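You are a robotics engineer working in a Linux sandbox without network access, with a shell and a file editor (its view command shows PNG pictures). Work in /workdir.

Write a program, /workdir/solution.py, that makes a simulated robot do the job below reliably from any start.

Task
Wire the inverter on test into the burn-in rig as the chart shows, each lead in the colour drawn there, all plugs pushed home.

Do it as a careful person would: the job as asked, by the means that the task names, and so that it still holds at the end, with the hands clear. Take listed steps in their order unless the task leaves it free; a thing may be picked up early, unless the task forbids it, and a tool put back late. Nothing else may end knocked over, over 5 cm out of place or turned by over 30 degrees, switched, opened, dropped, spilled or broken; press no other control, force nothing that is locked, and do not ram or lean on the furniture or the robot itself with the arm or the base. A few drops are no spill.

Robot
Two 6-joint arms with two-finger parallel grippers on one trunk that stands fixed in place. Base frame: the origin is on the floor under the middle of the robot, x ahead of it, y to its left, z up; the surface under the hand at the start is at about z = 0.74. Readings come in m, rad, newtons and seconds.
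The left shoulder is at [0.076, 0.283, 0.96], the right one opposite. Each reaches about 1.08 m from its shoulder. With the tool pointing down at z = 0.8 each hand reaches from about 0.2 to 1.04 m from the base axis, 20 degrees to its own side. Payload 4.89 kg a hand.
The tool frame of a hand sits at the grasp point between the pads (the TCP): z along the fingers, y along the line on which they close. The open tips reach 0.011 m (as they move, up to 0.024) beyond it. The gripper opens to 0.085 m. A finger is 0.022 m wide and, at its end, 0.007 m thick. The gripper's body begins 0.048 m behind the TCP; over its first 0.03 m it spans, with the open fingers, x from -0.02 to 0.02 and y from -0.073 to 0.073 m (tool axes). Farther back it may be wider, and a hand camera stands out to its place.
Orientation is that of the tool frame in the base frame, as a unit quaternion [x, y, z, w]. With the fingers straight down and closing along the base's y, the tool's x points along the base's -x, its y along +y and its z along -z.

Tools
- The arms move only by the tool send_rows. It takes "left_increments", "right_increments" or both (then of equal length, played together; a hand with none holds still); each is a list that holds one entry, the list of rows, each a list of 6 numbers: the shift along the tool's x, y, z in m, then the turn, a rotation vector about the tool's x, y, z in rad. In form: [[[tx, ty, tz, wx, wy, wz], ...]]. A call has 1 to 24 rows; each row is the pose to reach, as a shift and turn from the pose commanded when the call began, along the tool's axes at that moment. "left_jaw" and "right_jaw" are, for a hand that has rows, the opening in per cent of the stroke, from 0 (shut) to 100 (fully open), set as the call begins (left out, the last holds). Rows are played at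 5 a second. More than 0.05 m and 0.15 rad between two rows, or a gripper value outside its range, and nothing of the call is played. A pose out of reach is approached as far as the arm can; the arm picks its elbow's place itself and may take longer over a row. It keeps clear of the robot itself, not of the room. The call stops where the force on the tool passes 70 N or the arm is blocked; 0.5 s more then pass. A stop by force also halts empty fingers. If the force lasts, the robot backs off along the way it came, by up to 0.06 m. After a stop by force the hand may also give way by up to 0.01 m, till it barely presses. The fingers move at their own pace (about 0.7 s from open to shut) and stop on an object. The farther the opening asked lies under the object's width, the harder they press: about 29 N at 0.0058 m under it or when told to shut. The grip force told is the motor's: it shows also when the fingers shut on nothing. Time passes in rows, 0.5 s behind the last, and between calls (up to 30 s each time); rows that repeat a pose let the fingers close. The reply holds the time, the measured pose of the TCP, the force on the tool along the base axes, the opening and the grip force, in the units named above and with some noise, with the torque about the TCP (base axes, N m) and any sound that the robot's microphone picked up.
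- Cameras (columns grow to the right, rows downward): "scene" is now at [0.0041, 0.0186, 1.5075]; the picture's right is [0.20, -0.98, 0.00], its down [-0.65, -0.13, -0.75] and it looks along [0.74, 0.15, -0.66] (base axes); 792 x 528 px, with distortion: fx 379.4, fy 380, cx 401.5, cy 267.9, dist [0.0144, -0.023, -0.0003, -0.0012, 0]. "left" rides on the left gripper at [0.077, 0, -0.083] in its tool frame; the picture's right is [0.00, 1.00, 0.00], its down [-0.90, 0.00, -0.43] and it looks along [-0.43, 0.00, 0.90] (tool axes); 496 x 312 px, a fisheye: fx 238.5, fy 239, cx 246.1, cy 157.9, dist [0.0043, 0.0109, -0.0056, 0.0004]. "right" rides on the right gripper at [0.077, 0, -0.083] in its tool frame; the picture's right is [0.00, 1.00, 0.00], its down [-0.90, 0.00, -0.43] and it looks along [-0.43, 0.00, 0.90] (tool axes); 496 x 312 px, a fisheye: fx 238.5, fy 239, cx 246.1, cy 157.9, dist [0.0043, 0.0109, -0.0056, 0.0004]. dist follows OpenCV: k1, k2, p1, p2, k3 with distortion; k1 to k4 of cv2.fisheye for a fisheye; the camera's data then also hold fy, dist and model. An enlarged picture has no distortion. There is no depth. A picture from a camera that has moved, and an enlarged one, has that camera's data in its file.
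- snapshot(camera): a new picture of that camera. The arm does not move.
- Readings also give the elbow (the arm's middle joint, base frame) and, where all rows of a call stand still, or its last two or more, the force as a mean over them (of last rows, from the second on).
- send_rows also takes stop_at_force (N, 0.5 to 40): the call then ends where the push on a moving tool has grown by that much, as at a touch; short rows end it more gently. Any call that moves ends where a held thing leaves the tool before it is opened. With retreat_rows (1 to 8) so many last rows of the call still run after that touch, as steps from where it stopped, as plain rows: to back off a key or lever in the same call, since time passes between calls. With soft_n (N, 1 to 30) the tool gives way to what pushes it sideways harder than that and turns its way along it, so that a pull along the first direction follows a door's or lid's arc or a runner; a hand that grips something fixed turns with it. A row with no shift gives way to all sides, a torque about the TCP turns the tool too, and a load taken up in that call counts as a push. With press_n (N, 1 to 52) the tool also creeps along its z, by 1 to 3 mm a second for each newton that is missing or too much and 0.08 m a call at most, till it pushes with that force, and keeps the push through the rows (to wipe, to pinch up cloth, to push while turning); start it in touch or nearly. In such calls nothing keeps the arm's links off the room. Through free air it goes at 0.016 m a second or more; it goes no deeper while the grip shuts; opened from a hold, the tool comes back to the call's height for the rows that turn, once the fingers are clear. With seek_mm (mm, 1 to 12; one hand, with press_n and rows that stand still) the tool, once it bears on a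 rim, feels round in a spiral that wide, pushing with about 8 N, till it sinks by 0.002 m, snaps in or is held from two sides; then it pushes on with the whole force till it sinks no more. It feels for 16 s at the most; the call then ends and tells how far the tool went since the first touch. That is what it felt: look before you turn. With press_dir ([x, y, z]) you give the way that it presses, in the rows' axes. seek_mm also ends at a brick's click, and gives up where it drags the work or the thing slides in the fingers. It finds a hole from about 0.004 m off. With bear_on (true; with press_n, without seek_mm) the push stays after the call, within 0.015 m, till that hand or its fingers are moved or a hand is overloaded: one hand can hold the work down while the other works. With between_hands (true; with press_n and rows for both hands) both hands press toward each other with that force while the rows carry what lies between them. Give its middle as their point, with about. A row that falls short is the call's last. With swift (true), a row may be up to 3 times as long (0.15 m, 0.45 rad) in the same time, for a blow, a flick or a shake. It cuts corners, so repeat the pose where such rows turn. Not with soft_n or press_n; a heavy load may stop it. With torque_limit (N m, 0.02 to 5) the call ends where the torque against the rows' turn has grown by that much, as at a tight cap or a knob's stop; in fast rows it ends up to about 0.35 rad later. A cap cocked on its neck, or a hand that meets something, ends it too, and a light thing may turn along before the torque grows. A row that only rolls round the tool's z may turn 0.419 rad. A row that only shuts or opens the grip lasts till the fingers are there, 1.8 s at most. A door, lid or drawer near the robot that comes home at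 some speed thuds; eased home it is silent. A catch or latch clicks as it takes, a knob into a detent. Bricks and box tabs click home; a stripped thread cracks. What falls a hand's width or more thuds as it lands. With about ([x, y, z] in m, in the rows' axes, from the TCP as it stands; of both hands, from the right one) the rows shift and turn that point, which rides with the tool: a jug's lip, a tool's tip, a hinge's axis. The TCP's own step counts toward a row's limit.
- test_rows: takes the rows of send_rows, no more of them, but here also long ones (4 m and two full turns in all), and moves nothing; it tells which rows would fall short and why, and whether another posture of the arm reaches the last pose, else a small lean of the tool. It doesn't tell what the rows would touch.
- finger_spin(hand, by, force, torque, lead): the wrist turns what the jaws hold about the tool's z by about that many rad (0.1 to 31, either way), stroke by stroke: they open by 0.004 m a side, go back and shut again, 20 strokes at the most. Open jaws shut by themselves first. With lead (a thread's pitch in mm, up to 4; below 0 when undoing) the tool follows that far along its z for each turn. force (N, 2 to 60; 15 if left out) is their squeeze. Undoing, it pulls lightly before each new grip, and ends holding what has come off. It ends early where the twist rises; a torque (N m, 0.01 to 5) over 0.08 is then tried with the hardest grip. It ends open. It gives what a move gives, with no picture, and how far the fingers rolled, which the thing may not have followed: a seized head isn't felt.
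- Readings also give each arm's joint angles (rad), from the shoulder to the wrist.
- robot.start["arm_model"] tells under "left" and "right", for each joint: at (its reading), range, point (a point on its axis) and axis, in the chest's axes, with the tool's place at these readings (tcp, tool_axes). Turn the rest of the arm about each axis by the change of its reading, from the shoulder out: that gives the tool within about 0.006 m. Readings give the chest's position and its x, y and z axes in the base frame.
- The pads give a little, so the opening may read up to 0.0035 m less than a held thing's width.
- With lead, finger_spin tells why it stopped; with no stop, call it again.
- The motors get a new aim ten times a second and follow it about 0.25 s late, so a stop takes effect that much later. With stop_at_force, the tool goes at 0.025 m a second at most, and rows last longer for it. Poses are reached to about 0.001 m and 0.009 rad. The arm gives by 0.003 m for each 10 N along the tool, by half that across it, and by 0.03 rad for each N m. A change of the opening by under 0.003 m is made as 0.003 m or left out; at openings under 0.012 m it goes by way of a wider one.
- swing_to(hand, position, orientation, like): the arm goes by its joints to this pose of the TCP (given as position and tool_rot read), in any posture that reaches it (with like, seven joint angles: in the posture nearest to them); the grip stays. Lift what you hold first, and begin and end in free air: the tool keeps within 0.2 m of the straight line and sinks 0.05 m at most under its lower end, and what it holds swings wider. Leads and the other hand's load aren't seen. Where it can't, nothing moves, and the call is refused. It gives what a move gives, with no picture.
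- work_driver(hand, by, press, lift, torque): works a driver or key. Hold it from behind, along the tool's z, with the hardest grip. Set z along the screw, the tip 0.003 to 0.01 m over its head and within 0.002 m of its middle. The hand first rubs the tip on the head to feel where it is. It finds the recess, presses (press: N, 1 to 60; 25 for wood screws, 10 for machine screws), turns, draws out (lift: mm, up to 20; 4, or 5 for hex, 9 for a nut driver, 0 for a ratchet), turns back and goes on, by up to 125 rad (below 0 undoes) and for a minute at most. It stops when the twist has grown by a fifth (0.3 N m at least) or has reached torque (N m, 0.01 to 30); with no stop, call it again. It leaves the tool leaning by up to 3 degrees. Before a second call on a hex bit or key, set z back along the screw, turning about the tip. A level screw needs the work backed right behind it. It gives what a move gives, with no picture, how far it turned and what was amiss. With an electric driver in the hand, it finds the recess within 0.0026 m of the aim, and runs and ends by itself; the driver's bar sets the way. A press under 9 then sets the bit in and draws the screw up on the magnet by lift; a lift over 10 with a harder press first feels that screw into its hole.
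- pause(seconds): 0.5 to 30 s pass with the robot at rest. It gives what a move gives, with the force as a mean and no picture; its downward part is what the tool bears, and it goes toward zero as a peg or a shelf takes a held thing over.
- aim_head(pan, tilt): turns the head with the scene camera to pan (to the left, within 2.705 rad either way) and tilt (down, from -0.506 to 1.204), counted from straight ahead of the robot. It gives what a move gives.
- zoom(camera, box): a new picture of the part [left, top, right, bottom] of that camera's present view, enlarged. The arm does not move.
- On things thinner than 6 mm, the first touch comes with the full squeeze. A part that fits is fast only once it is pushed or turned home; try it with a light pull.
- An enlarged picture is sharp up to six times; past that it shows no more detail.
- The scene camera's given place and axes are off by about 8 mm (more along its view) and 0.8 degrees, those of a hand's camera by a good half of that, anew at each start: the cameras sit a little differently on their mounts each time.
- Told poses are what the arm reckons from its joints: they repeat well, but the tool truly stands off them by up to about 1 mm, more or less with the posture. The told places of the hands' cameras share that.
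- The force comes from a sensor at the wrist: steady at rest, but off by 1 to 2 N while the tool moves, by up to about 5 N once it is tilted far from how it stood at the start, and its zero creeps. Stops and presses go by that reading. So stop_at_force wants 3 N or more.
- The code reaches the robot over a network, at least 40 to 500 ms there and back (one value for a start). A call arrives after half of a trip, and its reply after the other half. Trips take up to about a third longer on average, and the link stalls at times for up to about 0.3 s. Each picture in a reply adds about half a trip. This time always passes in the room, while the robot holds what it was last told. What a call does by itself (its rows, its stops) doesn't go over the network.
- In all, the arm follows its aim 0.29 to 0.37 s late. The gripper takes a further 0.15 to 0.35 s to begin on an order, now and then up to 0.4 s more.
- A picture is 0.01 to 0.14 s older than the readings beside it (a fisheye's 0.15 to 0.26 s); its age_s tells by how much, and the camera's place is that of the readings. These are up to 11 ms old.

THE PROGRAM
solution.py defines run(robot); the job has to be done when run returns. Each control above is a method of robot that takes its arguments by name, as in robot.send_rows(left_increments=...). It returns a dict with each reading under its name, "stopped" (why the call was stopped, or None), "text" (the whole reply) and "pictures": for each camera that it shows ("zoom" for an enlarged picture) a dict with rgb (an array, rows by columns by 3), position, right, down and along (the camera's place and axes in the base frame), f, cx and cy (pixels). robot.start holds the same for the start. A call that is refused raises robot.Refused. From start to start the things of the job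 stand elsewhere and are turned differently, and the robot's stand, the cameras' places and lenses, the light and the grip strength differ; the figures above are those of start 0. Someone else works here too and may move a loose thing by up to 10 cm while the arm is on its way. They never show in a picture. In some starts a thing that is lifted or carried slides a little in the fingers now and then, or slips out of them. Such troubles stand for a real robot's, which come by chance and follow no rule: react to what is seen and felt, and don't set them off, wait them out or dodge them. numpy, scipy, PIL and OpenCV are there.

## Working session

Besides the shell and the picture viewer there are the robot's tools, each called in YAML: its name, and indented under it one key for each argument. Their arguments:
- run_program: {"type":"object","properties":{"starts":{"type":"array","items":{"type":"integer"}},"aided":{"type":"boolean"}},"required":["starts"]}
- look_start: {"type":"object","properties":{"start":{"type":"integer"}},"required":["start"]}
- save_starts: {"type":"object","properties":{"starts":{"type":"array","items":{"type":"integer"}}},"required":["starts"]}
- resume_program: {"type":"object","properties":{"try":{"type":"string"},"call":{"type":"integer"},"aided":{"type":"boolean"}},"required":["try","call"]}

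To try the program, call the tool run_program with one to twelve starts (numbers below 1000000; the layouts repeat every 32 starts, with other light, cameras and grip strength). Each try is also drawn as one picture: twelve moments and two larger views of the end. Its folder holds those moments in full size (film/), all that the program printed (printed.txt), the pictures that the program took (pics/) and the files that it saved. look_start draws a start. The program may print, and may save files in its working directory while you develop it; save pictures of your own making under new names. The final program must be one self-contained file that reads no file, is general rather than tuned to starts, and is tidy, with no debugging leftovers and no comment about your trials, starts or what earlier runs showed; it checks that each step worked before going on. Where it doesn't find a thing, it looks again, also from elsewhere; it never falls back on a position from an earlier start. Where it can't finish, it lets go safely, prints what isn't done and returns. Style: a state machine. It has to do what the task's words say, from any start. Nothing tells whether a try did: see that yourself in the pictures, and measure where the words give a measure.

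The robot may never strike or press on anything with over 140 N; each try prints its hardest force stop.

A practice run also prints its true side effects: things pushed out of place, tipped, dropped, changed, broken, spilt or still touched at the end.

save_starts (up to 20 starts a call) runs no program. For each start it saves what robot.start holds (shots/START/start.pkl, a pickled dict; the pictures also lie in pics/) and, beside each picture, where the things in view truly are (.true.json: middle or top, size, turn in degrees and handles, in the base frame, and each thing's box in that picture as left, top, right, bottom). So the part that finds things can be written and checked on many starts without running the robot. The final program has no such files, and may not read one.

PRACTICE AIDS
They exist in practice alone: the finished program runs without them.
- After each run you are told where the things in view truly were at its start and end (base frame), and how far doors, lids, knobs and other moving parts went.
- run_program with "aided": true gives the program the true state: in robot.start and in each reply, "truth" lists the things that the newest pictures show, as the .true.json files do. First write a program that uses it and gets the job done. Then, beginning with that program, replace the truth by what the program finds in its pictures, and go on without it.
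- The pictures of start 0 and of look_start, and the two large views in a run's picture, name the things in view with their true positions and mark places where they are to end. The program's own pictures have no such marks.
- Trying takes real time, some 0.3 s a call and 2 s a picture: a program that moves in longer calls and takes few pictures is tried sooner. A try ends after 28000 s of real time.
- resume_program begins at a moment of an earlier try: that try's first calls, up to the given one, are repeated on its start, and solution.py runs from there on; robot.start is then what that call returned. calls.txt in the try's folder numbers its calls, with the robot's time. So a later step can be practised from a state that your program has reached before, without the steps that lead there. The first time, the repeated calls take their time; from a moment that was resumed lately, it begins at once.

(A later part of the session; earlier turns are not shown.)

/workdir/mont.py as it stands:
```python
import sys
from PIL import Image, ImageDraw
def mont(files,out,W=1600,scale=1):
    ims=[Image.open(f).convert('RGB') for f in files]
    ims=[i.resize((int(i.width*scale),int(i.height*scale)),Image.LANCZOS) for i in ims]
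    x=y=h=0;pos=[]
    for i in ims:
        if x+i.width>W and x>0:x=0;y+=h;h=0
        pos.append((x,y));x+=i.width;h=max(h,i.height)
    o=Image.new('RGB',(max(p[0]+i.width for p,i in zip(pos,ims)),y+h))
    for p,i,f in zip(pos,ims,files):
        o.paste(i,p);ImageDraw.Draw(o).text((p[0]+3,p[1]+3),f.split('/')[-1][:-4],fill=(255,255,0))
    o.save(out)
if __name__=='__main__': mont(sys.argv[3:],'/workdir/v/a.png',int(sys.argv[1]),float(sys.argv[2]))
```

View /workdir/v/a.png

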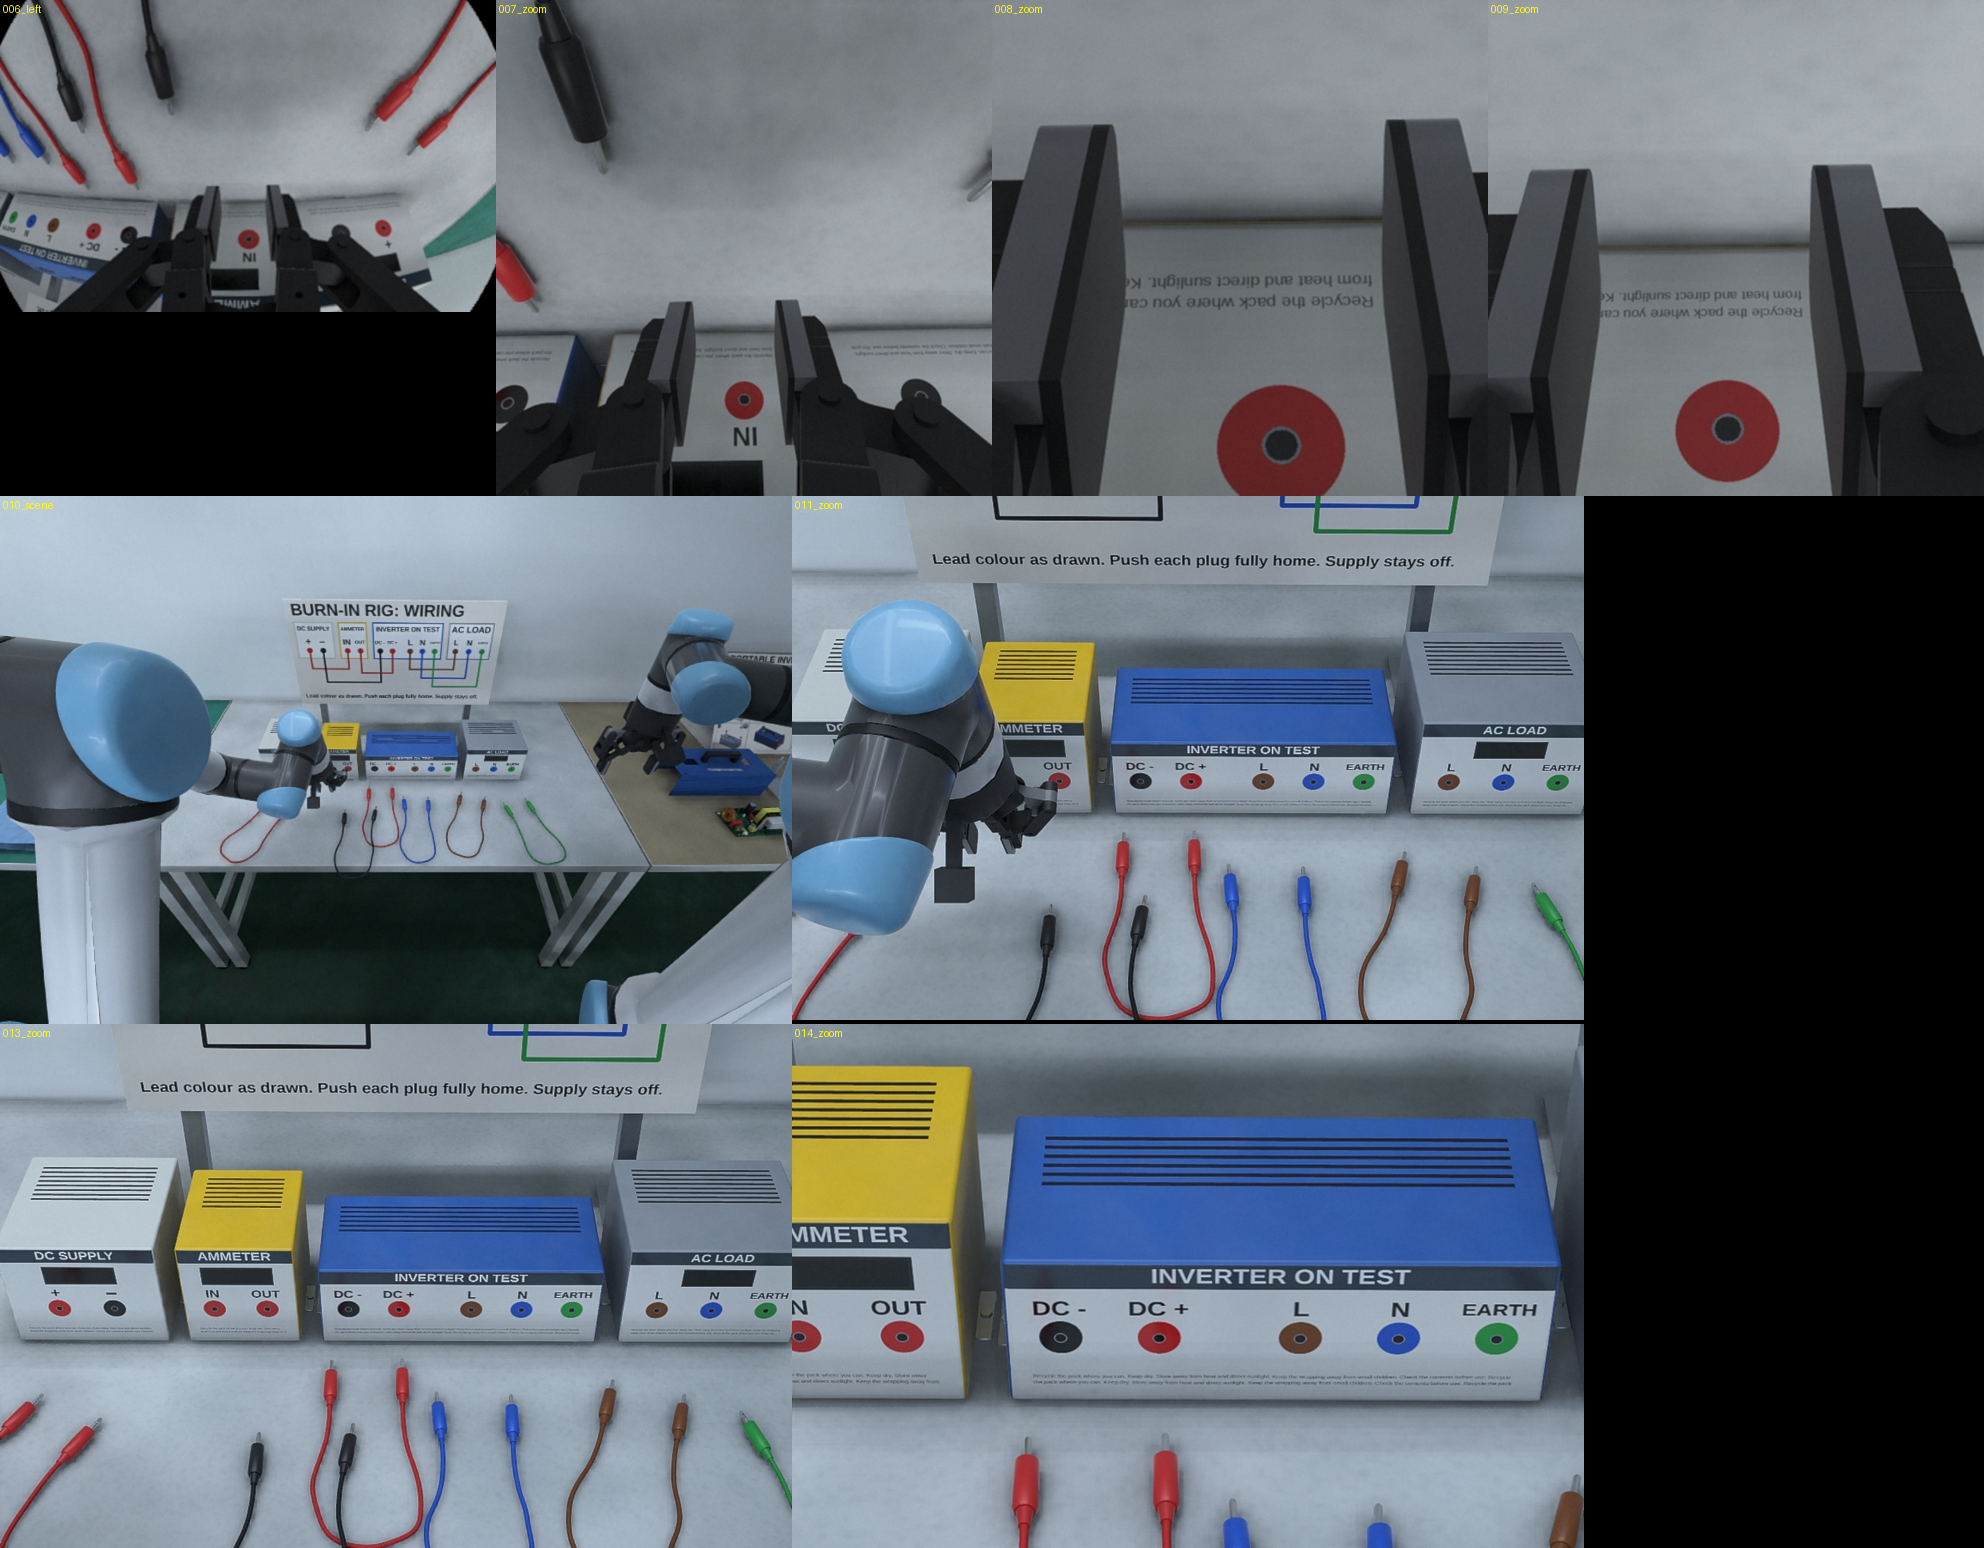

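```bash
cd /workdir && cat > dev.py <<'E'
import numpy as np, pickle, os, time
from scipy.spatial.transform import Rotation as Rot
def pose(r,h): return np.array(r[h+'_position']), Rot.from_quat(r[h+'_tool_rot']).as_matrix()
def orient(tilt,yaw=0):
    return Rot.from_euler('z',yaw).as_matrix()@Rot.from_euler('y',-tilt).as_matrix()@np.diag([-1.,1,-1])
class B:
    def __init__(s,robot): s.robot=robot; s.r=robot.start; s.log=[]; s.quiet=False
    def call(s,name,**k):
        t=time.time()
        r=getattr(s.robot,name)(**k)
        h='left' if 'left_increments' in k else 'right'
        if 'left_position' in r:
            s.r=r
            known=('clock','left_','right_','chest','head','left joints','right joints')
            print(len(s.log)+1,name,{a:b for a,b in k.items() if 'incr' not in a},'t',r['clock'],'real',round(time.time()-t,1),r[h+'_position'],r[h+'_tool_rot'],'F',r[h+'_ft_force'],'w',r[h+'_width'],r[h+'_gripper_force'],r['stopped'],[l for l in r['text'].split('\n') if not l.startswith(known)])
        s.log.append((name,k,r))
        return r
    def move(s,h,p,R,jaw=None,step=0.04,hold=1,**k):
        p0,R0=pose(s.r,h)
        d=R0.T@(np.array(p)-p0); w=Rot.from_matrix(R0.T@R).as_rotvec()
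        n=int(max(1,np.ceil(np.linalg.norm(d)/step),np.ceil(np.linalg.norm(w)/0.12)))
        rows=[[*(d*i/n),*(w*i/n)] for i in range(1,n+1)]
        rows+=[rows[-1]]*hold
        k[h+'_increments']=[[list(map(float,x)) for x in rows]]
        if jaw is not None:k[h+'_jaw']=jaw
        return s.call('send_rows',**k)
    def still(s,h,n=4,jaw=None,**k):
        k[h+'_increments']=[[[0.]*6]*n]
        if jaw is not None:k[h+'_jaw']=jaw
        return s.call('send_rows',**k)
    def zoom(s,c,box): return s.call('zoom',camera=c,box=box)['pictures']['zoom']
    def save(s): pickle.dump(s.log,open('log.pkl','wb'))
E
cat > solution.py <<'E'
import sys; sys.path.insert(0,'/workdir')
from dev import *
def run(robot):
    b=B(robot)
    b.call('aim_head',pan=0.0,tilt=0.72)
    b.move('right',[0.55,-0.5,1.0],orient(0.0))
    b.move('left',[0.55,0.5,1.0],orient(0.0))
    b.zoom('scene',[230,190,560,410])
    for h,sg in (('left',1),('right',-1)):
        for (x,y,z,t,yw) in [(0.66,0.25,0.88,0.5,0),(0.70,0.25,0.82,0.25,0),(0.68,0.3,0.86,0.4,-0.5),(0.68,0.05,0.86,0.4,0.5),(0.68,0.1,0.84,0.7,0),(0.68,-0.05,0.88,0.5,0),(0.70,-0.05,0.82,0.25,0)]:
            b.move(h,[x,y*sg,z],orient(t,yw*sg),hold=2)
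            b.zoom(h,[108,20,388,300])
        b.move(h,[0.55,0.5*sg,1.0],orient(0.0))
    b.save()
E
```

```text
(no output)
```

run_program:
  starts: [0]

```text
start 0: the program ran to its end; ended at 44 s after 34 calls; force stops 0; side effects: none; picture: runs/004_start0/film.png
truly, at the start (base frame, m): red test lead middle [0.571, 0.361, 0.743]; red banana plug middle [0.684, 0.341, 0.746], turned -116.0 degrees; red banana plug middle [0.656, 0.284, 0.746], turned -116.0 degrees; black test lead middle [0.533, 0.096, 0.744]; black banana plug middle [0.637, 0.132, 0.746], turned -88.0 degrees; black banana plug middle [0.648, 0.056, 0.746], turned -97.0 degrees; red test lead middle [0.616, 0.039, 0.743]; red banana plug middle [0.724, 0.075, 0.746], turned -89.0 degrees; red banana plug middle [0.727, 0.011, 0.746], turned -89.0 degrees; brown test lead middle [0.587, -0.172, 0.743]; brown banana plug middle [0.702, -0.171, 0.746], turned -106.0 degrees; brown banana plug middle [0.685, -0.232, 0.746], turned -106.0 degrees; blue test lead middle [0.573, -0.053, 0.743]; blue banana plug middle [0.685, -0.021, 0.746], turned -86.0 degrees; blue banana plug middle [0.682, -0.085, 0.746], turned -91.0 degrees; green test lead middle [0.566, -0.353, 0.743]
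truly, at the end (base frame, m): red test lead middle [0.571, 0.361, 0.743]; red banana plug middle [0.684, 0.341, 0.746], turned -116.0 degrees; red banana plug middle [0.656, 0.284, 0.746], turned -116.0 degrees; black test lead middle [0.533, 0.096, 0.744]; black banana plug middle [0.637, 0.132, 0.746], turned -88.0 degrees; black banana plug middle [0.648, 0.056, 0.746], turned -97.0 degrees; red test lead middle [0.616, 0.039, 0.743]; red banana plug middle [0.724, 0.075, 0.746], turned -89.0 degrees; red banana plug middle [0.727, 0.011, 0.746], turned -89.0 degrees; brown test lead middle [0.587, -0.172, 0.743]; brown banana plug middle [0.702, -0.171, 0.746], turned -106.0 degrees; brown banana plug middle [0.685, -0.232, 0.746], turned -106.0 degrees; blue test lead middle [0.573, -0.053, 0.743]; blue banana plug middle [0.685, -0.021, 0.746], turned -86.0 degrees; blue banana plug middle [0.682, -0.085, 0.746], turned -91.0 degrees; green test lead middle [0.566, -0.353, 0.743]
1 aim_head {'pan': 0.0, 'tilt': 0.72} t 1.2 real 0.8 [0.5629, -0.2585, 1.0274] [0.0, 1.0, 0.0, 0.0] F [0.3, 0.1, 0.3] w 0.0851 0.0 None []
2 send_rows {} t 3.5 real 1.5 [0.55, -0.5001, 0.9998] [0.0, 1.0, 0.001, 0.0] F [0.6, 0.0, 0.2] w 0.0851 0.1 None []
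3 send_rows {} t 5.5 real 1.4 [0.5493, 0.4998, 1.0001] [0.001, 1.0, 0.0, 0.001] F [0.7, 0.3, -0.5] w 0.0851 0.1 None []
5 send_rows {} t 8.3 real 1.9 [0.6606, 0.2502, 0.8795] [-0.003, 0.97, -0.001, 0.244] F [-0.6, -0.4, -0.1] w 0.0851 0.1 None []
7 send_rows {} t 10.1 real 1.2 [0.7005, 0.2497, 0.8206] [0.002, 0.992, 0.002, 0.127] F [0.3, 0.3, -1.2] w 0.0851 0.0 None []
9 send_rows {} t 12.2 real 1.4 [0.6804, 0.3001, 0.8594] [0.241, 0.95, -0.05, 0.192] F [0.7, 0.7, 0.0] w 0.0851 0.0 None []
11 send_rows {} t 15.2 real 2.1 [0.6796, 0.0506, 0.8607] [-0.241, 0.95, 0.048, 0.195] F [-0.2, -0.9, 0.0] w 0.0851 0.0 None []
13 send_rows {} t 17.3 real 1.4 [0.6801, 0.0999, 0.8394] [-0.001, 0.94, 0.0, 0.34] F [-0.5, -1.5, -1.6] w 0.0851 0.0 None []
15 send_rows {} t 19.3 real 1.3 [0.6791, -0.0502, 0.8805] [0.001, 0.968, 0.002, 0.25] F [-0.7, 0.0, -0.9] w 0.0851 0.2 None []
17 send_rows {} t 21.1 real 1.2 [0.6998, -0.0498, 0.8196] [0.0, 0.992, -0.001, 0.123] F [-0.7, 0.3, 0.4] w 0.0851 0.1 None []
19 send_rows {} t 25.0 real 2.8 [0.5491, 0.4999, 0.9988] [-0.001, 1.0, -0.002, 0.001] F [0.3, -0.4, -0.3] w 0.0851 0.0 None []
20 send_rows {} t 27.7 real 2.2 [0.6596, -0.2502, 0.8805] [0.001, 0.969, 0.0, 0.246] F [-0.2, -0.1, 0.2] w 0.0851 0.1 None []
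22 send_rows {} t 29.4 real 1.3 [0.7007, -0.2499, 0.82] [0.0, 0.992, -0.001, 0.127] F [0.3, -0.5, 0.1] w 0.0851 0.0 None []
24 send_rows {} t 31.6 real 1.5 [0.6798, -0.3, 0.8597] [-0.243, 0.949, 0.049, 0.194] F [0.0, -0.4, 0.9] w 0.0851 0.0 None []
26 send_rows {} t 34.5 real 2.0 [0.6798, -0.05, 0.8604] [0.243, 0.95, -0.048, 0.189] F [0.4, 0.0, 0.7] w 0.0851 0.1 None []
28 send_rows {} t 36.7 real 1.5 [0.6804, -0.0996, 0.84] [-0.001, 0.939, 0.0, 0.343] F [-0.2, 0.1, 0.7] w 0.0851 0.1 None []
30 send_rows {} t 38.7 real 1.3 [0.6794, 0.0496, 0.8799] [-0.001, 0.969, -0.001, 0.248] F [0.2, -0.3, 0.4] w 0.0851 0.1 None []
32 send_rows {} t 40.4 real 1.1 [0.7, 0.0497, 0.8198] [0.0, 0.992, 0.002, 0.124] F [0.4, -0.2, 0.5] w 0.0851 0.1 None []
34 send_rows {} t 44.4 real 3.1 [0.5488, -0.4985, 1.002] [0.002, 1.0, -0.002, 0.002] F [0.3, 0.5, 0.4] w 0.0851 0.1 None []
```

```bash
cd /workdir && python3 mont.py 2000 0.75 $(ls runs/004_start0/pics/*zoom.png | head -9)
```

```text
(no output)
```

View /workdir/v/a.png

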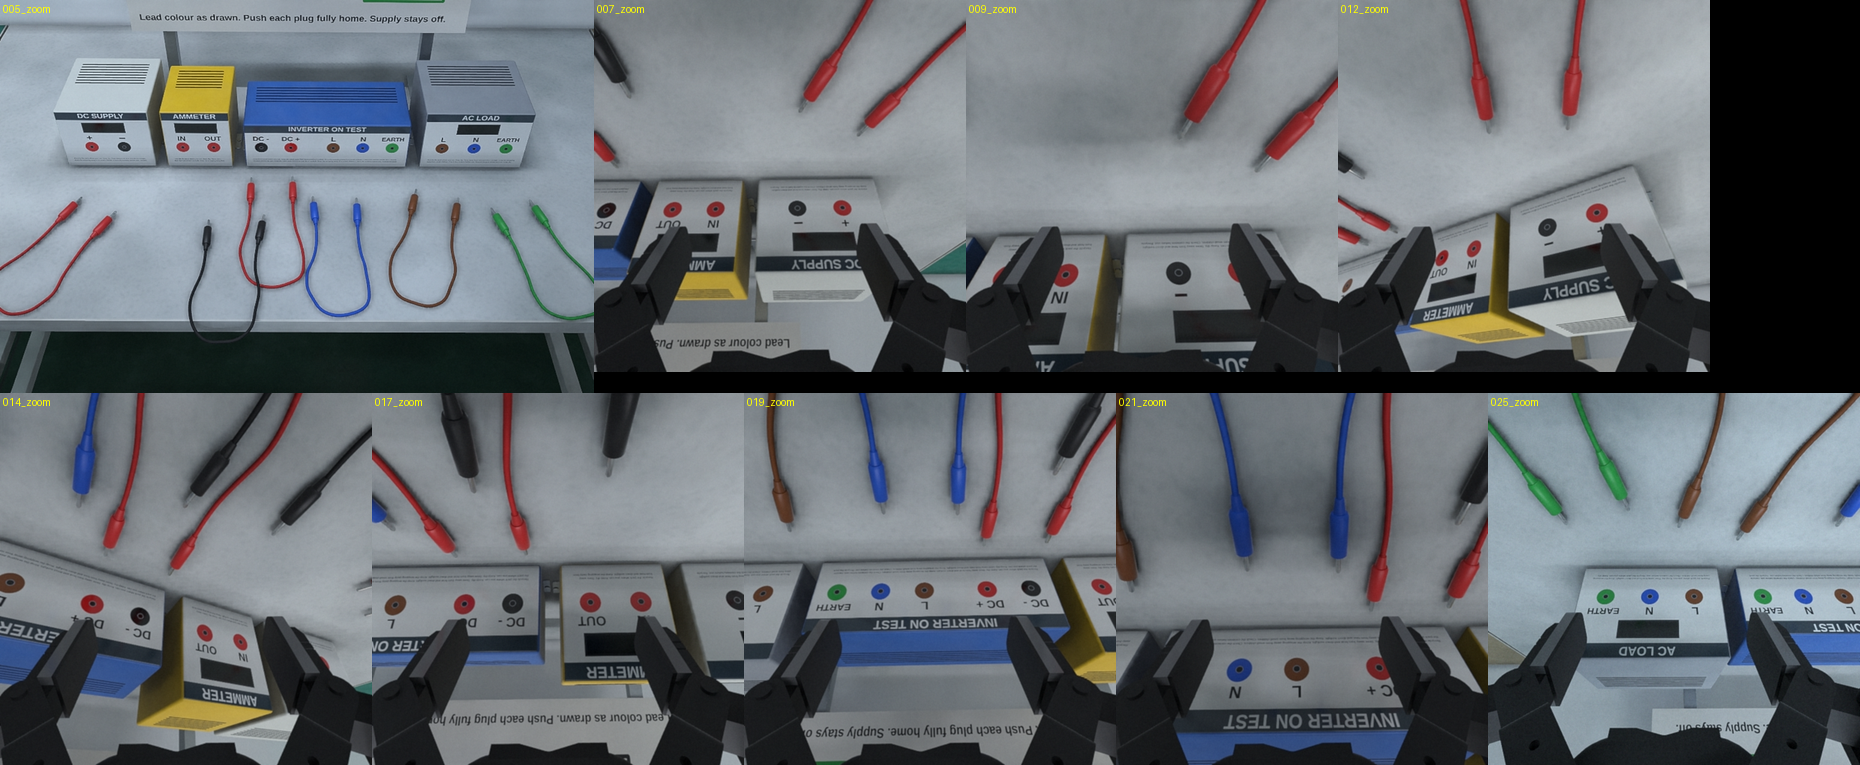

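```bash
cd /workdir && cat > vis.py <<'E'
import numpy as np, cv2
from scipy.spatial.transform import Rotation as Rot
from scipy.optimize import least_squares
from scipy import ndimage

class View:
    def __init__(s,pic,fix=np.zeros(6)):
        s.pic=pic; s.rgb=pic['rgb']
        U,_,V=np.linalg.svd(np.column_stack([pic['right'],pic['down'],pic['along']]))
        s.R0=U@V; s.p0=np.array(pic['position'],float)
        s.f=pic['f']; s.c=np.array([pic['cx'],pic['cy']])
        s.correct(fix)
    def correct(s,fix):
        s.R=s.R0@Rot.from_rotvec(fix[3:]).as_matrix(); s.p=s.p0+s.R0@fix[:3]; return s
    def project(s,P):
        X=(np.asarray(P)-s.p)@s.R
        return s.c+s.f*X[...,:2]/np.maximum(X[...,2:],1e-3)
    def ray(s,uv):
        uv=np.asarray(uv,float); q=(uv-s.c)/s.f
        return np.concatenate([q,np.ones_like(q[...,:1])],-1)@s.R.T
    def hit(s,uv,p,n):
        d=s.ray(uv); return s.p+d*(((p-s.p)@n)/(d@n))[...,None]
    def sample(s,P):
        uv=s.project(P).astype(np.float32)
        return cv2.remap(s.rgb.astype(np.float32),uv[...,0],uv[...,1],cv2.INTER_LINEAR,borderMode=cv2.BORDER_CONSTANT,borderValue=0)

RD=0.0105
def disc_candidates(view,centre,half_y,half_z,res=0.0007):
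    ys=np.arange(half_y,-half_y,-res); zs=np.arange(half_z,-half_z,-res)
    P=centre+np.stack(np.broadcast_arrays(0,ys[None,:],zs[:,None]),-1)
    im=view.sample(P); g=np.log(im.min(2)+8)
    r=RD/res; k=int(r*1.45)+1; yy,xx=np.mgrid[-k:k+1,-k:k+1]; rr=np.hypot(xx,yy); an=np.arctan2(yy,xx)
    sc=None
    for q in range(8):
        sec=np.cos(an-q*np.pi/4)>0.85
        inn=((rr>0.45*r)&(rr<0.8*r)&sec).astype(np.float32); out=((rr>1.13*r)&(rr<1.35*r)&sec).astype(np.float32)
        c=cv2.filter2D(g,-1,out/out.sum()-inn/inn.sum()); sc=c if sc is None else np.minimum(sc,c)
    pk=(sc==ndimage.maximum_filter(sc,int(2*r)))&(sc>0.25)
    return P[pk],sc[pk],im
def fit_disc(view,c,side=np.array([0,1.,0])):
    up=np.array([0,0,1.]); an=np.linspace(0,2*np.pi,48,endpoint=False); rs=np.arange(0.006,0.0145,0.0001)
    for it in range(2):
        D=np.cos(an)[:,None]*side+np.sin(an)[:,None]*up
        g=view.sample(c+D[:,None,:]*rs[None,:,None]).min(2)
        d=ndimage.gaussian_filter1d(g,4,axis=1,order=1,mode='nearest'); i=d.argmax(1); e=rs[i]
        w=d.max(1); ok=w>0.5*np.median(w)
        A=np.column_stack([np.cos(an),np.sin(an),np.ones(48),np.cos(2*an),np.sin(2*an)])
        for tol in (0.0012,0.0006,0.0004):
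            if ok.sum()<20: return None
            x=np.linalg.lstsq(A[ok],e[ok],rcond=None)[0]; ok=np.abs(A@x-e)<tol
        c=c+x[0]*side+x[1]*up
    if ok.sum()<40: return None
    return c,x[2],np.std((A@x-e)[ok])
E
cat > t1.py <<'E'
from vis import *; import pickle
from PIL import Image
np.set_printoptions(precision=4,suppress=True,linewidth=150)
L=pickle.load(open('runs/004_start0/log.pkl','rb'))
Z=[(k['camera'],r['pictures']['zoom']) for n,k,r in L if n=='zoom']
v=View(Z[0][1])
P,sc,im=disc_candidates(v,np.array([0.82,0,0.79]),0.5,0.08)
print(np.column_stack([P,sc]))
P=P[np.argsort(-sc)[:12]];P=P[np.argsort(-P[:,1])]
S=np.array([v.hit(v.project(fit_disc(v,p)[0]),np.array([0,0,0.785]),np.array([0,0,1.])) for p in P]); print(S)
for h in ('left','right'):
    obs=[];V=[View(p) for c,p in Z if c==h]
    for i,w in enumerate(V):
        P,sc,im=disc_candidates(w,S.mean(0),0.45,0.04)
        for p in P:
            f=fit_disc(w,p)
            if f is None: continue
            d=np.linalg.norm(S-f[0],axis=1); j=d.argmin()
            if d[j]<0.025: obs.append((i,j,w.project(f[0]),f[1]))
    js=sorted(set(o[1] for o in obs if sum(q[1]==o[1] for q in obs)>1)); obs=[o for o in obs if o[1] in js]
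    def res(x):
        for w in V:w.correct(x[:6])
        X=dict(zip(js,x[6:].reshape(-1,3)))
        return np.concatenate([V[i].project(X[j])-uv for i,j,uv,r in obs]+[x[:3]/0.005*0.3,x[3:6]/0.008*0.3])
    r=least_squares(res,np.r_[np.zeros(6),S[js].ravel()],x_scale=0.001)
    print(h,len(obs),r.x[:6],np.std(r.fun),np.abs(r.fun).max());X=r.x[6:].reshape(-1,3);print(js);print(X);print(np.diff(X[:,1]))
    print(np.sqrt(np.diag(np.linalg.inv(r.jac.T@r.jac)))[:9]*0.3)
    res(r.x); print([round(fit_disc(V[i],X[js.index(j)])[1],5) for i,j,uv,_ in obs if fit_disc(V[i],X[js.index(j)])])
E
python3 t1.py
```

```text
[[ 0.82    0.1374  0.8371  0.276 ]
 [ 0.82   -0.3064  0.835   0.2558]
 [ 0.82    0.3502  0.7769  1.0673]
 [ 0.82    0.2984  0.7762  1.2399]
 [ 0.82    0.2039  0.7762  1.0349]
 [ 0.82    0.1542  0.7762  1.0666]
 [ 0.82    0.0772  0.7755  1.3523]
 [ 0.82    0.0296  0.7755  1.1633]
 [ 0.82   -0.0383  0.7748  1.0312]
 [ 0.82   -0.0859  0.7741  1.1934]
 [ 0.82   -0.1335  0.7741  1.0956]
 [ 0.82   -0.214   0.7741  1.0558]
 [ 0.82   -0.2658  0.7734  1.2196]
 [ 0.82   -0.3169  0.7734  1.0856]]
[[ 0.8111  0.3462  0.785 ]
 [ 0.8108  0.2948  0.785 ]
 [ 0.8102  0.2014  0.785 ]
 [ 0.8099  0.1521  0.785 ]
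 [ 0.8096  0.0764  0.785 ]
 [ 0.8092  0.0295  0.785 ]
 [ 0.8087 -0.0381  0.785 ]
 [ 0.8085 -0.0849  0.785 ]
 [ 0.8083 -0.1317  0.785 ]
 [ 0.8077 -0.211   0.785 ]
 [ 0.8075 -0.2617  0.785 ]
 [ 0.8073 -0.3123  0.785 ]]
left 16 [ 0.0186  0.0159 -0.0134  0.0055 -0.0756  0.0315] 2.564354024200517 7.705521060805779
[np.int64(2), np.int64(3), np.int64(4), np.int64(5), np.int64(6), np.int64(7)]
[[ 0.7961  0.1844  0.7952]
 [ 0.813   0.1424  0.7847]
 [ 0.7892  0.0582  0.7977]
 [ 0.8166  0.0149  0.7803]
 [ 0.7883 -0.0521  0.7987]
 [ 0.7599 -0.043   0.8079]]
[-0.0419 -0.0843 -0.0433 -0.067   0.0091]
[0.0009 0.0016 0.001  0.0022 0.0022 0.0009 0.0009 0.0007 0.0016]
[np.float64(0.01214), np.float64(0.01158), np.float64(0.01), np.float64(0.01072), np.float64(0.00971), np.float64(0.00966), np.float64(0.01054), np.float64(0.0102), np.float64(0.01011), np.float64(0.01109), np.float64(0.00963), np.float64(0.01034), np.float64(0.00995)]
right 6 [ 0.     -0.0008 -0.0037 -0.0016  0.0032  0.0068] 0.08744645908388703 0.253877007834466
[np.int64(6), np.int64(7), np.int64(8)]
[[ 0.7859 -0.0528  0.777 ]
 [ 0.7858 -0.0987  0.7768]
 [ 0.7858 -0.1447  0.7765]]
[-0.0459 -0.046 ]
[0.005  0.0048 0.0039 0.0078 0.0065 0.0056 0.005  0.0052 0.0046]
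[np.float64(0.00981), np.float64(0.00997), np.float64(0.00998), np.float64(0.01), np.float64(0.00988), np.float64(0.01)]
```

```bash
cd /workdir && sed -i 's/RD=0.0105/RD=0.010/' vis.py && cat > t1.py <<'E'
from vis import *; import pickle,sys
from PIL import Image
np.set_printoptions(precision=4,suppress=True,linewidth=150)
L=pickle.load(open('runs/004_start0/log.pkl','rb'))
Z=[(k['camera'],r['pictures']['zoom']) for n,k,r in L if n=='zoom']
v=View(Z[0][1])
P,sc,im=disc_candidates(v,np.array([0.82,0,0.79]),0.5,0.08)
P=P[np.argsort(-sc)[:12]];P=P[np.argsort(-P[:,1])]
S=np.array([v.hit(v.project(fit_disc(v,p)[0]),np.array([0.79,0,0.785]),np.array([1,0,0.])) for p in P]); S[:,1]-=0.014; S[:,2]=0.785
for h in ('left','right'):
    obs=[];V=[View(p) for c,p in Z if c==h]
    for i,w in enumerate(V):
        P,sc,im=disc_candidates(w,S.mean(0),0.45,0.04)
        for p in P:
            f=fit_disc(w,p)
            if f is None: continue
            d=np.linalg.norm(S-f[0],axis=1); j=d.argmin()
            if d[j]<0.02: obs.append((i,j,w.project(f[0]),f[1]))
    js=sorted(set(o[1] for o in obs if sum(q[1]==o[1] for q in obs)>1)); obs=[o for o in obs if o[1] in js]
    def res(x):
        for w in V:w.correct(x[:6])
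        X=dict(zip(js,x[6:].reshape(-1,3)))
        return np.concatenate([V[i].project(X[j])-uv for i,j,uv,r in obs]+[x[:3]/0.005*0.3,x[3:6]/0.008*0.3])
    r=least_squares(res,np.r_[np.zeros(6),S[js].ravel()],x_scale=0.001)
    print(h,len(obs),r.x[:6],np.std(r.fun),np.abs(r.fun).max());X=r.x[6:].reshape(-1,3);print(js);print(X);print(np.diff(X[:,1]))
    print(np.sqrt(np.diag(np.linalg.inv(r.jac.T@r.jac)))[:9]*0.3)
    res(r.x); print(np.array([fit_disc(V[i],X[js.index(j)])[1]*1000 for i,j,uv,_ in obs if fit_disc(V[i],X[js.index(j)])]))
    print(np.column_stack([[o[0] for o in obs],[o[1] for o in obs],r.fun[:-6].reshape(-1,2)]).round(1).tolist())
E
python3 t1.py
```

```text
left 27 [ 0.0035  0.0018 -0.0053  0.0024 -0.004   0.0161] 0.1167358789900634 0.6054365907171667
[np.int64(0), np.int64(1), np.int64(2), np.int64(3), np.int64(4), np.int64(5), np.int64(6), np.int64(7)]
[[ 0.7833  0.3246  0.7843]
 [ 0.7832  0.2747  0.7844]
 [ 0.7835  0.1838  0.7843]
 [ 0.7837  0.1358  0.7842]
 [ 0.7839  0.0617  0.7841]
 [ 0.7839  0.0155  0.7842]
 [ 0.7843 -0.0507  0.784 ]
 [ 0.7846 -0.097   0.7838]]
[-0.0498 -0.0909 -0.048  -0.0741 -0.0462 -0.0663 -0.0462]
[0.0005 0.0008 0.0004 0.0015 0.0012 0.0006 0.0007 0.0004 0.0011]
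[9.7771 9.8188 9.8063 9.7875 9.8125 9.8875 9.5847 9.7792 9.6346 9.825  9.8417 9.9167 9.8917 9.8396 9.8292 9.9104 9.9167 9.9625 9.9146 9.9188 9.9563
 9.9    9.9042 9.8771 9.8729 9.9958 9.9708]
[[0.0, 4.0, -0.1, 0.1], [0.0, 3.0, 0.1, 0.1], [0.0, 2.0, 0.1, 0.1], [0.0, 1.0, 0.2, 0.0], [0.0, 0.0, -0.0, 0.1], [1.0, 1.0, -0.1, 0.1], [2.0, 6.0, 0.0, 0.0], [2.0, 2.0, -0.0, -0.0], [2.0, 3.0, -0.1, -0.0], [2.0, 1.0, -0.0, -0.1], [2.0, 0.0, -0.0, -0.1], [3.0, 5.0, -0.0, 0.0], [3.0, 4.0, 0.0, -0.0], [3.0, 3.0, -0.0, -0.2], [3.0, 2.0, 0.0, -0.2], [4.0, 6.0, -0.0, -0.1], [4.0, 5.0, -0.0, -0.1], [4.0, 4.0, 0.1, -0.1], [4.0, 2.0, -0.0, 0.1], [4.0, 3.0, 0.0, 0.0], [5.0, 7.0, -0.0, -0.0], [5.0, 6.0, -0.0, 0.0], [5.0, 5.0, 0.1, 0.0], [5.0, 4.0, -0.0, 0.0], [5.0, 3.0, 0.0, 0.1], [6.0, 7.0, 0.0, 0.0], [6.0, 6.0, 0.1, 0.1]]
right 29 [ 0.002   0.0023 -0.008  -0.0023  0.0041  0.0009] 0.09536717677811662 0.4816173801583223
[np.int64(2), np.int64(4), np.int64(5), np.int64(6), np.int64(7), np.int64(8), np.int64(9), np.int64(10), np.int64(11)]
[[ 0.785   0.1847  0.7805]
 [ 0.7835  0.0616  0.7814]
 [ 0.7835  0.0156  0.7815]
 [ 0.7837 -0.0503  0.7814]
 [ 0.7836 -0.0964  0.7814]
 [ 0.7836 -0.1424  0.7814]
 [ 0.7832 -0.2203  0.7815]
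 [ 0.7832 -0.2703  0.7816]
 [ 0.7827 -0.3203  0.7818]]
[-0.1231 -0.046  -0.066  -0.046  -0.046  -0.0779 -0.05   -0.05  ]
[0.0005 0.0007 0.0004 0.0021 0.0012 0.0006 0.0023 0.0015 0.0014]
[ 9.8313  9.9688  9.9771  9.7875  9.9208  9.8917  9.8458  9.9375  9.7792  9.9146  9.9542  9.9396  9.875   9.975   9.9813  9.975   9.9729  9.8979
 10.0125 10.0083  9.8438  9.9438  9.9896  9.9375  9.8417  9.9771  9.9729  9.9938 10.0125]
[[0.0, 6.0, -0.0, 0.0], [0.0, 7.0, -0.0, 0.1], [0.0, 8.0, 0.0, 0.0], [0.0, 9.0, 0.2, 0.0], [0.0, 10.0, 0.2, 0.1], [0.0, 11.0, 0.0, 0.0], [1.0, 9.0, -0.1, -0.1], [1.0, 10.0, -0.2, -0.0], [2.0, 9.0, -0.1, -0.0], [2.0, 10.0, -0.0, 0.0], [2.0, 11.0, 0.0, -0.0], [3.0, 5.0, -0.1, -0.0], [3.0, 6.0, 0.0, -0.0], [3.0, 7.0, 0.0, -0.0], [3.0, 8.0, -0.0, 0.0], [4.0, 4.0, 0.0, -0.0], [4.0, 5.0, 0.0, 0.0], [4.0, 6.0, 0.0, -0.0], [4.0, 7.0, 0.0, -0.0], [4.0, 8.0, 0.0, -0.0], [4.0, 9.0, -0.0, 0.1], [5.0, 4.0, -0.1, -0.1], [5.0, 2.0, 0.0, -0.1], [5.0, 5.0, -0.1, -0.1], [5.0, 6.0, -0.0, -0.0], [5.0, 7.0, -0.0, -0.0], [6.0, 4.0, 0.1, 0.1], [6.0, 5.0, 0.1, 0.1], [6.0, 2.0, -0.0, 0.0]]
```

```bash
cd /workdir && cat > t2.py <<'E'
from vis import *; import pickle,sys
from PIL import Image
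L=pickle.load(open('runs/004_start0/log.pkl','rb'))
Z=[(k['camera'],r['pictures']['zoom']) for n,k,r in L if n=='zoom']
fix=np.array([ 0.0035,0.0018,-0.0053,0.0024,-0.004,0.0161])
out=[]
for i,c,a in [(2,(0.656,0.284),-26),(1,(0.656,0.284),-26),(7,(0.685,-0.021),4),(5,(0.637,0.132),2)]:
    v=View(Z[i][1],fix); a=np.radians(a); d=np.array([np.cos(a),np.sin(a),0]); n=np.array([-d[1],d[0],0])
    s=np.arange(-0.05,0.05,0.0001); t=np.arange(-0.014,0.014,0.0001)
    im=v.sample(np.array([*c,0.748])+s[None,:,None]*d+t[:,None,None]*n).astype(np.uint8).copy()
    for k in range(0,1000,50): cv2.line(im,(k,0),(k,25 if k%100==0 else 12),(255,255,0),1)
    for k in range(0,280,20): cv2.line(im,(0,k),(12,k),(255,255,0),1)
    out.append(im)
Image.fromarray(np.vstack(out)).save('v/a.png')
E
python3 t2.py
cat > solution.py <<'E'
import sys; sys.path.insert(0,'/workdir')
from dev import *
def run(robot):
    b=B(robot); h='left'
    b.call('aim_head',pan=0.0,tilt=0.72)
    b.move('right',[0.55,-0.5,1.0],orient(0.0))
    T=0.25; a=np.radians(-26); d=np.array([np.cos(a),np.sin(a),0]); R=orient(T,a)
    g=np.array([0.656,0.284,0.746])-0.009*d
    tcp=g-R[:,2]*0.0195
    b.move(h,tcp+[0,0,0.1],R,jaw=30)
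    b.move(h,tcp+[0,0,0.02],R)
    b.zoom(h,[166,130,326,290])
    b.move(h,tcp+[0,0,-0.01],R,stop_at_force=4,step=0.003,hold=0)
    b.still(h,3)
    p,_=pose(b.r,h)
    b.move(h,p+[0,0,0.0015],R)
    b.zoom(h,[166,130,326,290])
    b.still(h,4,jaw=0)
    b.zoom(h,[166,130,326,290])
    b.zoom(h,[205,170,287,252])
    p,_=pose(b.r,h)
    b.move(h,p+[0,0,0.05],R,step=0.02)
    b.zoom(h,[205,170,287,252])
    b.zoom('scene',[230,190,560,410])
    R=orient(T,0)
    b.move(h,[0.783-0.055,0.1843,p[2]+0.05],R,step=0.02)
    b.move(h,[0.783-0.055,0.1843,p[2]+0.038],R,step=0.02)
    b.zoom(h,[205,170,287,252])
    b.zoom(h,[166,130,326,290])
    b.zoom('scene',[230,190,560,410])
    b.move('right',[0.62,-0.1,0.9],orient(0.3,1.2))
    b.move('right',[0.72,0.02,0.83],orient(0.5,1.4))
    b.call('snapshot',camera='right')
    b.zoom('right',[205,150,287,232])
    b.save()
E
```

```text
(no output)
```

View /workdir/v/a.png

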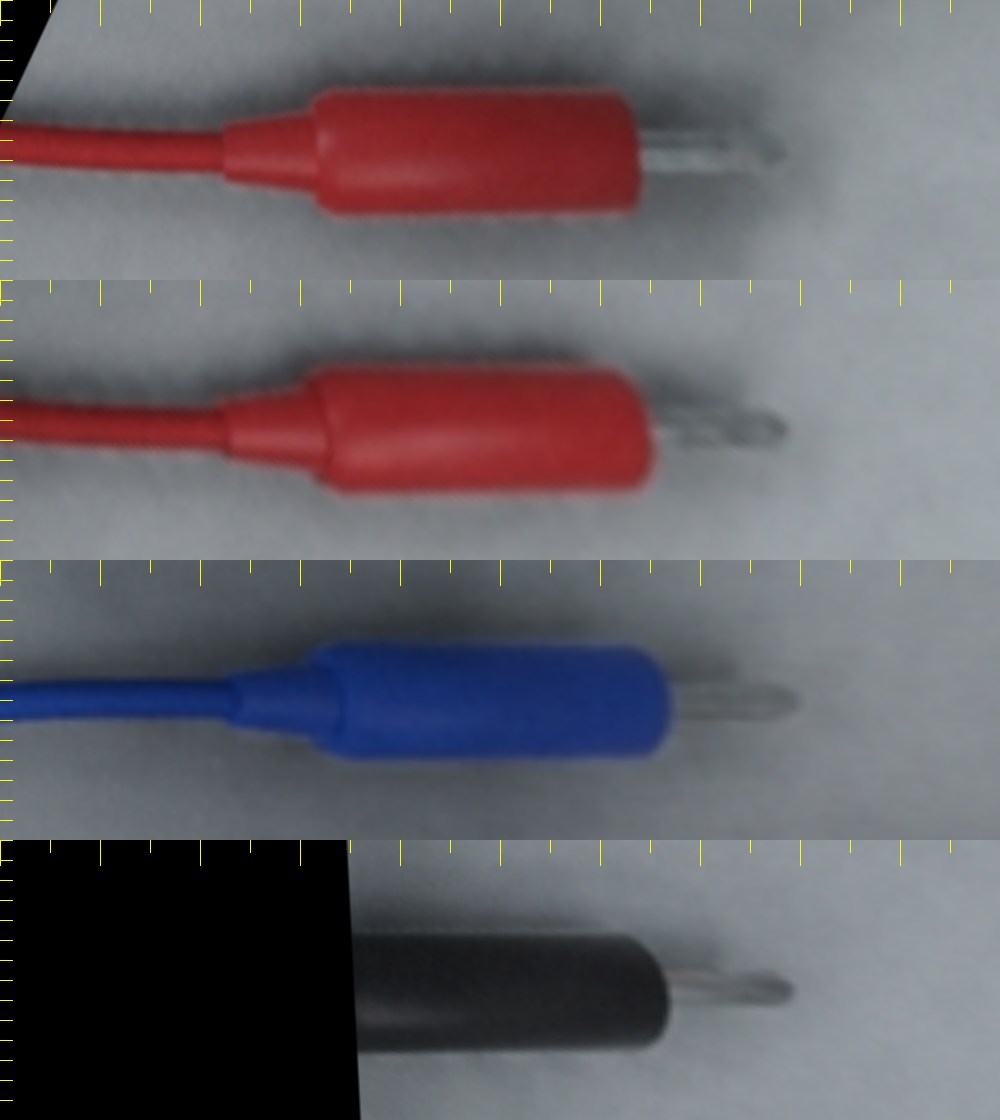

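```bash
cd /workdir && sed -i 's/\[0.72,0.02,0.83\],orient(0.5,1.4)/[0.69,0.03,0.83],orient(0.5,1.3)/' solution.py
```

```text
(no output)
```

run_program:
  starts: [0]
  aided: true

```text
start 0: the program ran to its end; ended at 24 s after 24 calls; force stops 0; side effects: rig red feed lead b is still touched; picture: runs/005_start0/film.png
truly, at the start (base frame, m): red test lead middle [0.571, 0.361, 0.743]; red banana plug middle [0.684, 0.341, 0.746], turned -116.0 degrees; red banana plug middle [0.656, 0.284, 0.746], turned -116.0 degrees; black test lead middle [0.533, 0.096, 0.744]; black banana plug middle [0.637, 0.132, 0.746], turned -88.0 degrees; black banana plug middle [0.648, 0.056, 0.746], turned -97.0 degrees; red test lead middle [0.616, 0.039, 0.743]; red banana plug middle [0.724, 0.075, 0.746], turned -89.0 degrees; red banana plug middle [0.727, 0.011, 0.746], turned -89.0 degrees; brown test lead middle [0.587, -0.172, 0.743]; brown banana plug middle [0.702, -0.171, 0.746], turned -106.0 degrees; brown banana plug middle [0.685, -0.232, 0.746], turned -106.0 degrees; blue test lead middle [0.573, -0.053, 0.743]; blue banana plug middle [0.685, -0.021, 0.746], turned -86.0 degrees; blue banana plug middle [0.682, -0.085, 0.746], turned -91.0 degrees; green test lead middle [0.566, -0.353, 0.743]
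truly, at the end (base frame, m): red test lead middle [0.614, 0.232, 0.753]; red banana plug middle [0.689, 0.341, 0.746], turned -58.0 degrees; red banana plug middle [0.742, 0.184, 0.783], turned -90.0 degrees; black test lead middle [0.533, 0.096, 0.744]; black banana plug middle [0.637, 0.132, 0.746], turned -88.0 degrees; black banana plug middle [0.648, 0.056, 0.746], turned -97.0 degrees; red test lead middle [0.616, 0.039, 0.743]; red banana plug middle [0.724, 0.075, 0.746], turned -89.0 degrees; red banana plug middle [0.727, 0.011, 0.746], turned -89.0 degrees; brown test lead middle [0.587, -0.172, 0.743]; brown banana plug middle [0.702, -0.171, 0.746], turned -106.0 degrees; brown banana plug middle [0.685, -0.232, 0.746], turned -106.0 degrees; blue test lead middle [0.573, -0.053, 0.743]; blue banana plug middle [0.685, -0.021, 0.746], turned -86.0 degrees; blue banana plug middle [0.682, -0.085, 0.746], turned -91.0 degrees; green test lead middle [0.566, -0.353, 0.743]
1 aim_head {'pan': 0.0, 'tilt': 0.72} t 1.2 real 0.9 [0.5629, -0.2585, 1.0274] [0.0, 1.0, 0.0, 0.0] F [0.2, 0.2, 0.0] w 0.0851 0.0 None []
2 send_rows {} t 3.5 real 1.5 [0.5498, -0.4999, 0.9996] [0.0, 1.0, 0.001, 0.0] F [0.8, -0.1, 0.1] w 0.0851 0.1 None []
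3 send_rows {'left_jaw': 30} t 5.3 real 1.3 [0.6431, 0.2899, 0.8654] [0.222, 0.967, -0.028, 0.121] F [0.1, -0.4, 0.6] w 0.0259 0.0 None []
4 send_rows {} t 6.8 real 1.5 [0.644, 0.29, 0.7845] [0.226, 0.966, -0.028, 0.122] F [0.1, 0.1, -0.6] w 0.0259 0.1 None []
6 send_rows {'stop_at_force': 4} t 9.1 real 1.7 [0.6439, 0.2901, 0.7663] [0.221, 0.967, -0.028, 0.122] F [-0.2, 0.0, 0.3] w 0.0259 0.0 stopped in row 8 (left hand): the force on the tool changed by as much as was asked; the commanded pose now lies on the row's line, as far along as the tool got ["stopped in row 8 (left hand): the force on the tool changed by as much as was asked; the commanded pose now lies on the row's line, as far along as the tool got"]
7 send_rows {} t 10.3 real 0.9 [0.6439, 0.29, 0.7663] [0.221, 0.967, -0.028, 0.122] F [-0.4, 0.1, -0.3] w 0.0259 0.1 None []
8 send_rows {} t 11.4 real 1.1 [0.6441, 0.2899, 0.7672] [0.221, 0.967, -0.028, 0.122] F [-0.3, 0.3, -0.2] w 0.0259 0.1 None []
10 send_rows {'left_jaw': 0} t 13.3 real 2.0 [0.6439, 0.29, 0.7682] [0.226, 0.966, -0.029, 0.122] F [0.2, 0.7, 0.4] w 0.0122 28.4 None []
13 send_rows {} t 15.0 real 3.1 [0.6441, 0.29, 0.8184] [0.222, 0.967, -0.028, 0.122] F [0.4, 0.2, -1.3] w 0.0122 28.6 None []
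16 send_rows {} t 17.5 real 5.8 [0.7273, 0.1844, 0.8175] [0.001, 0.992, 0.001, 0.123] F [-0.6, -0.6, 0.0] w 0.0122 28.8 None []
17 send_rows {} t 18.6 real 2.4 [0.7287, 0.1844, 0.8057] [0.001, 0.992, 0.001, 0.123] F [-0.2, 0.0, -0.7] w 0.0122 28.3 None []
21 send_rows {} t 21.9 real 4.7 [0.6199, -0.0999, 0.9008] [-0.557, 0.817, 0.084, 0.123] F [0.5, -0.8, 0.2] w 0.0851 0.0 None []
22 send_rows {} t 23.8 real 3.7 [0.6892, 0.0306, 0.8297] [-0.587, 0.771, 0.148, 0.198] F [0.2, -1.1, 0.8] w 0.0851 0.1 None []
```

```bash
cd /workdir && d=$(ls -d runs/* | tail -1); python3 mont.py 2000 0.8 $(ls $d/pics/*.png | tail -n +4)
```

```text
(no output)
```

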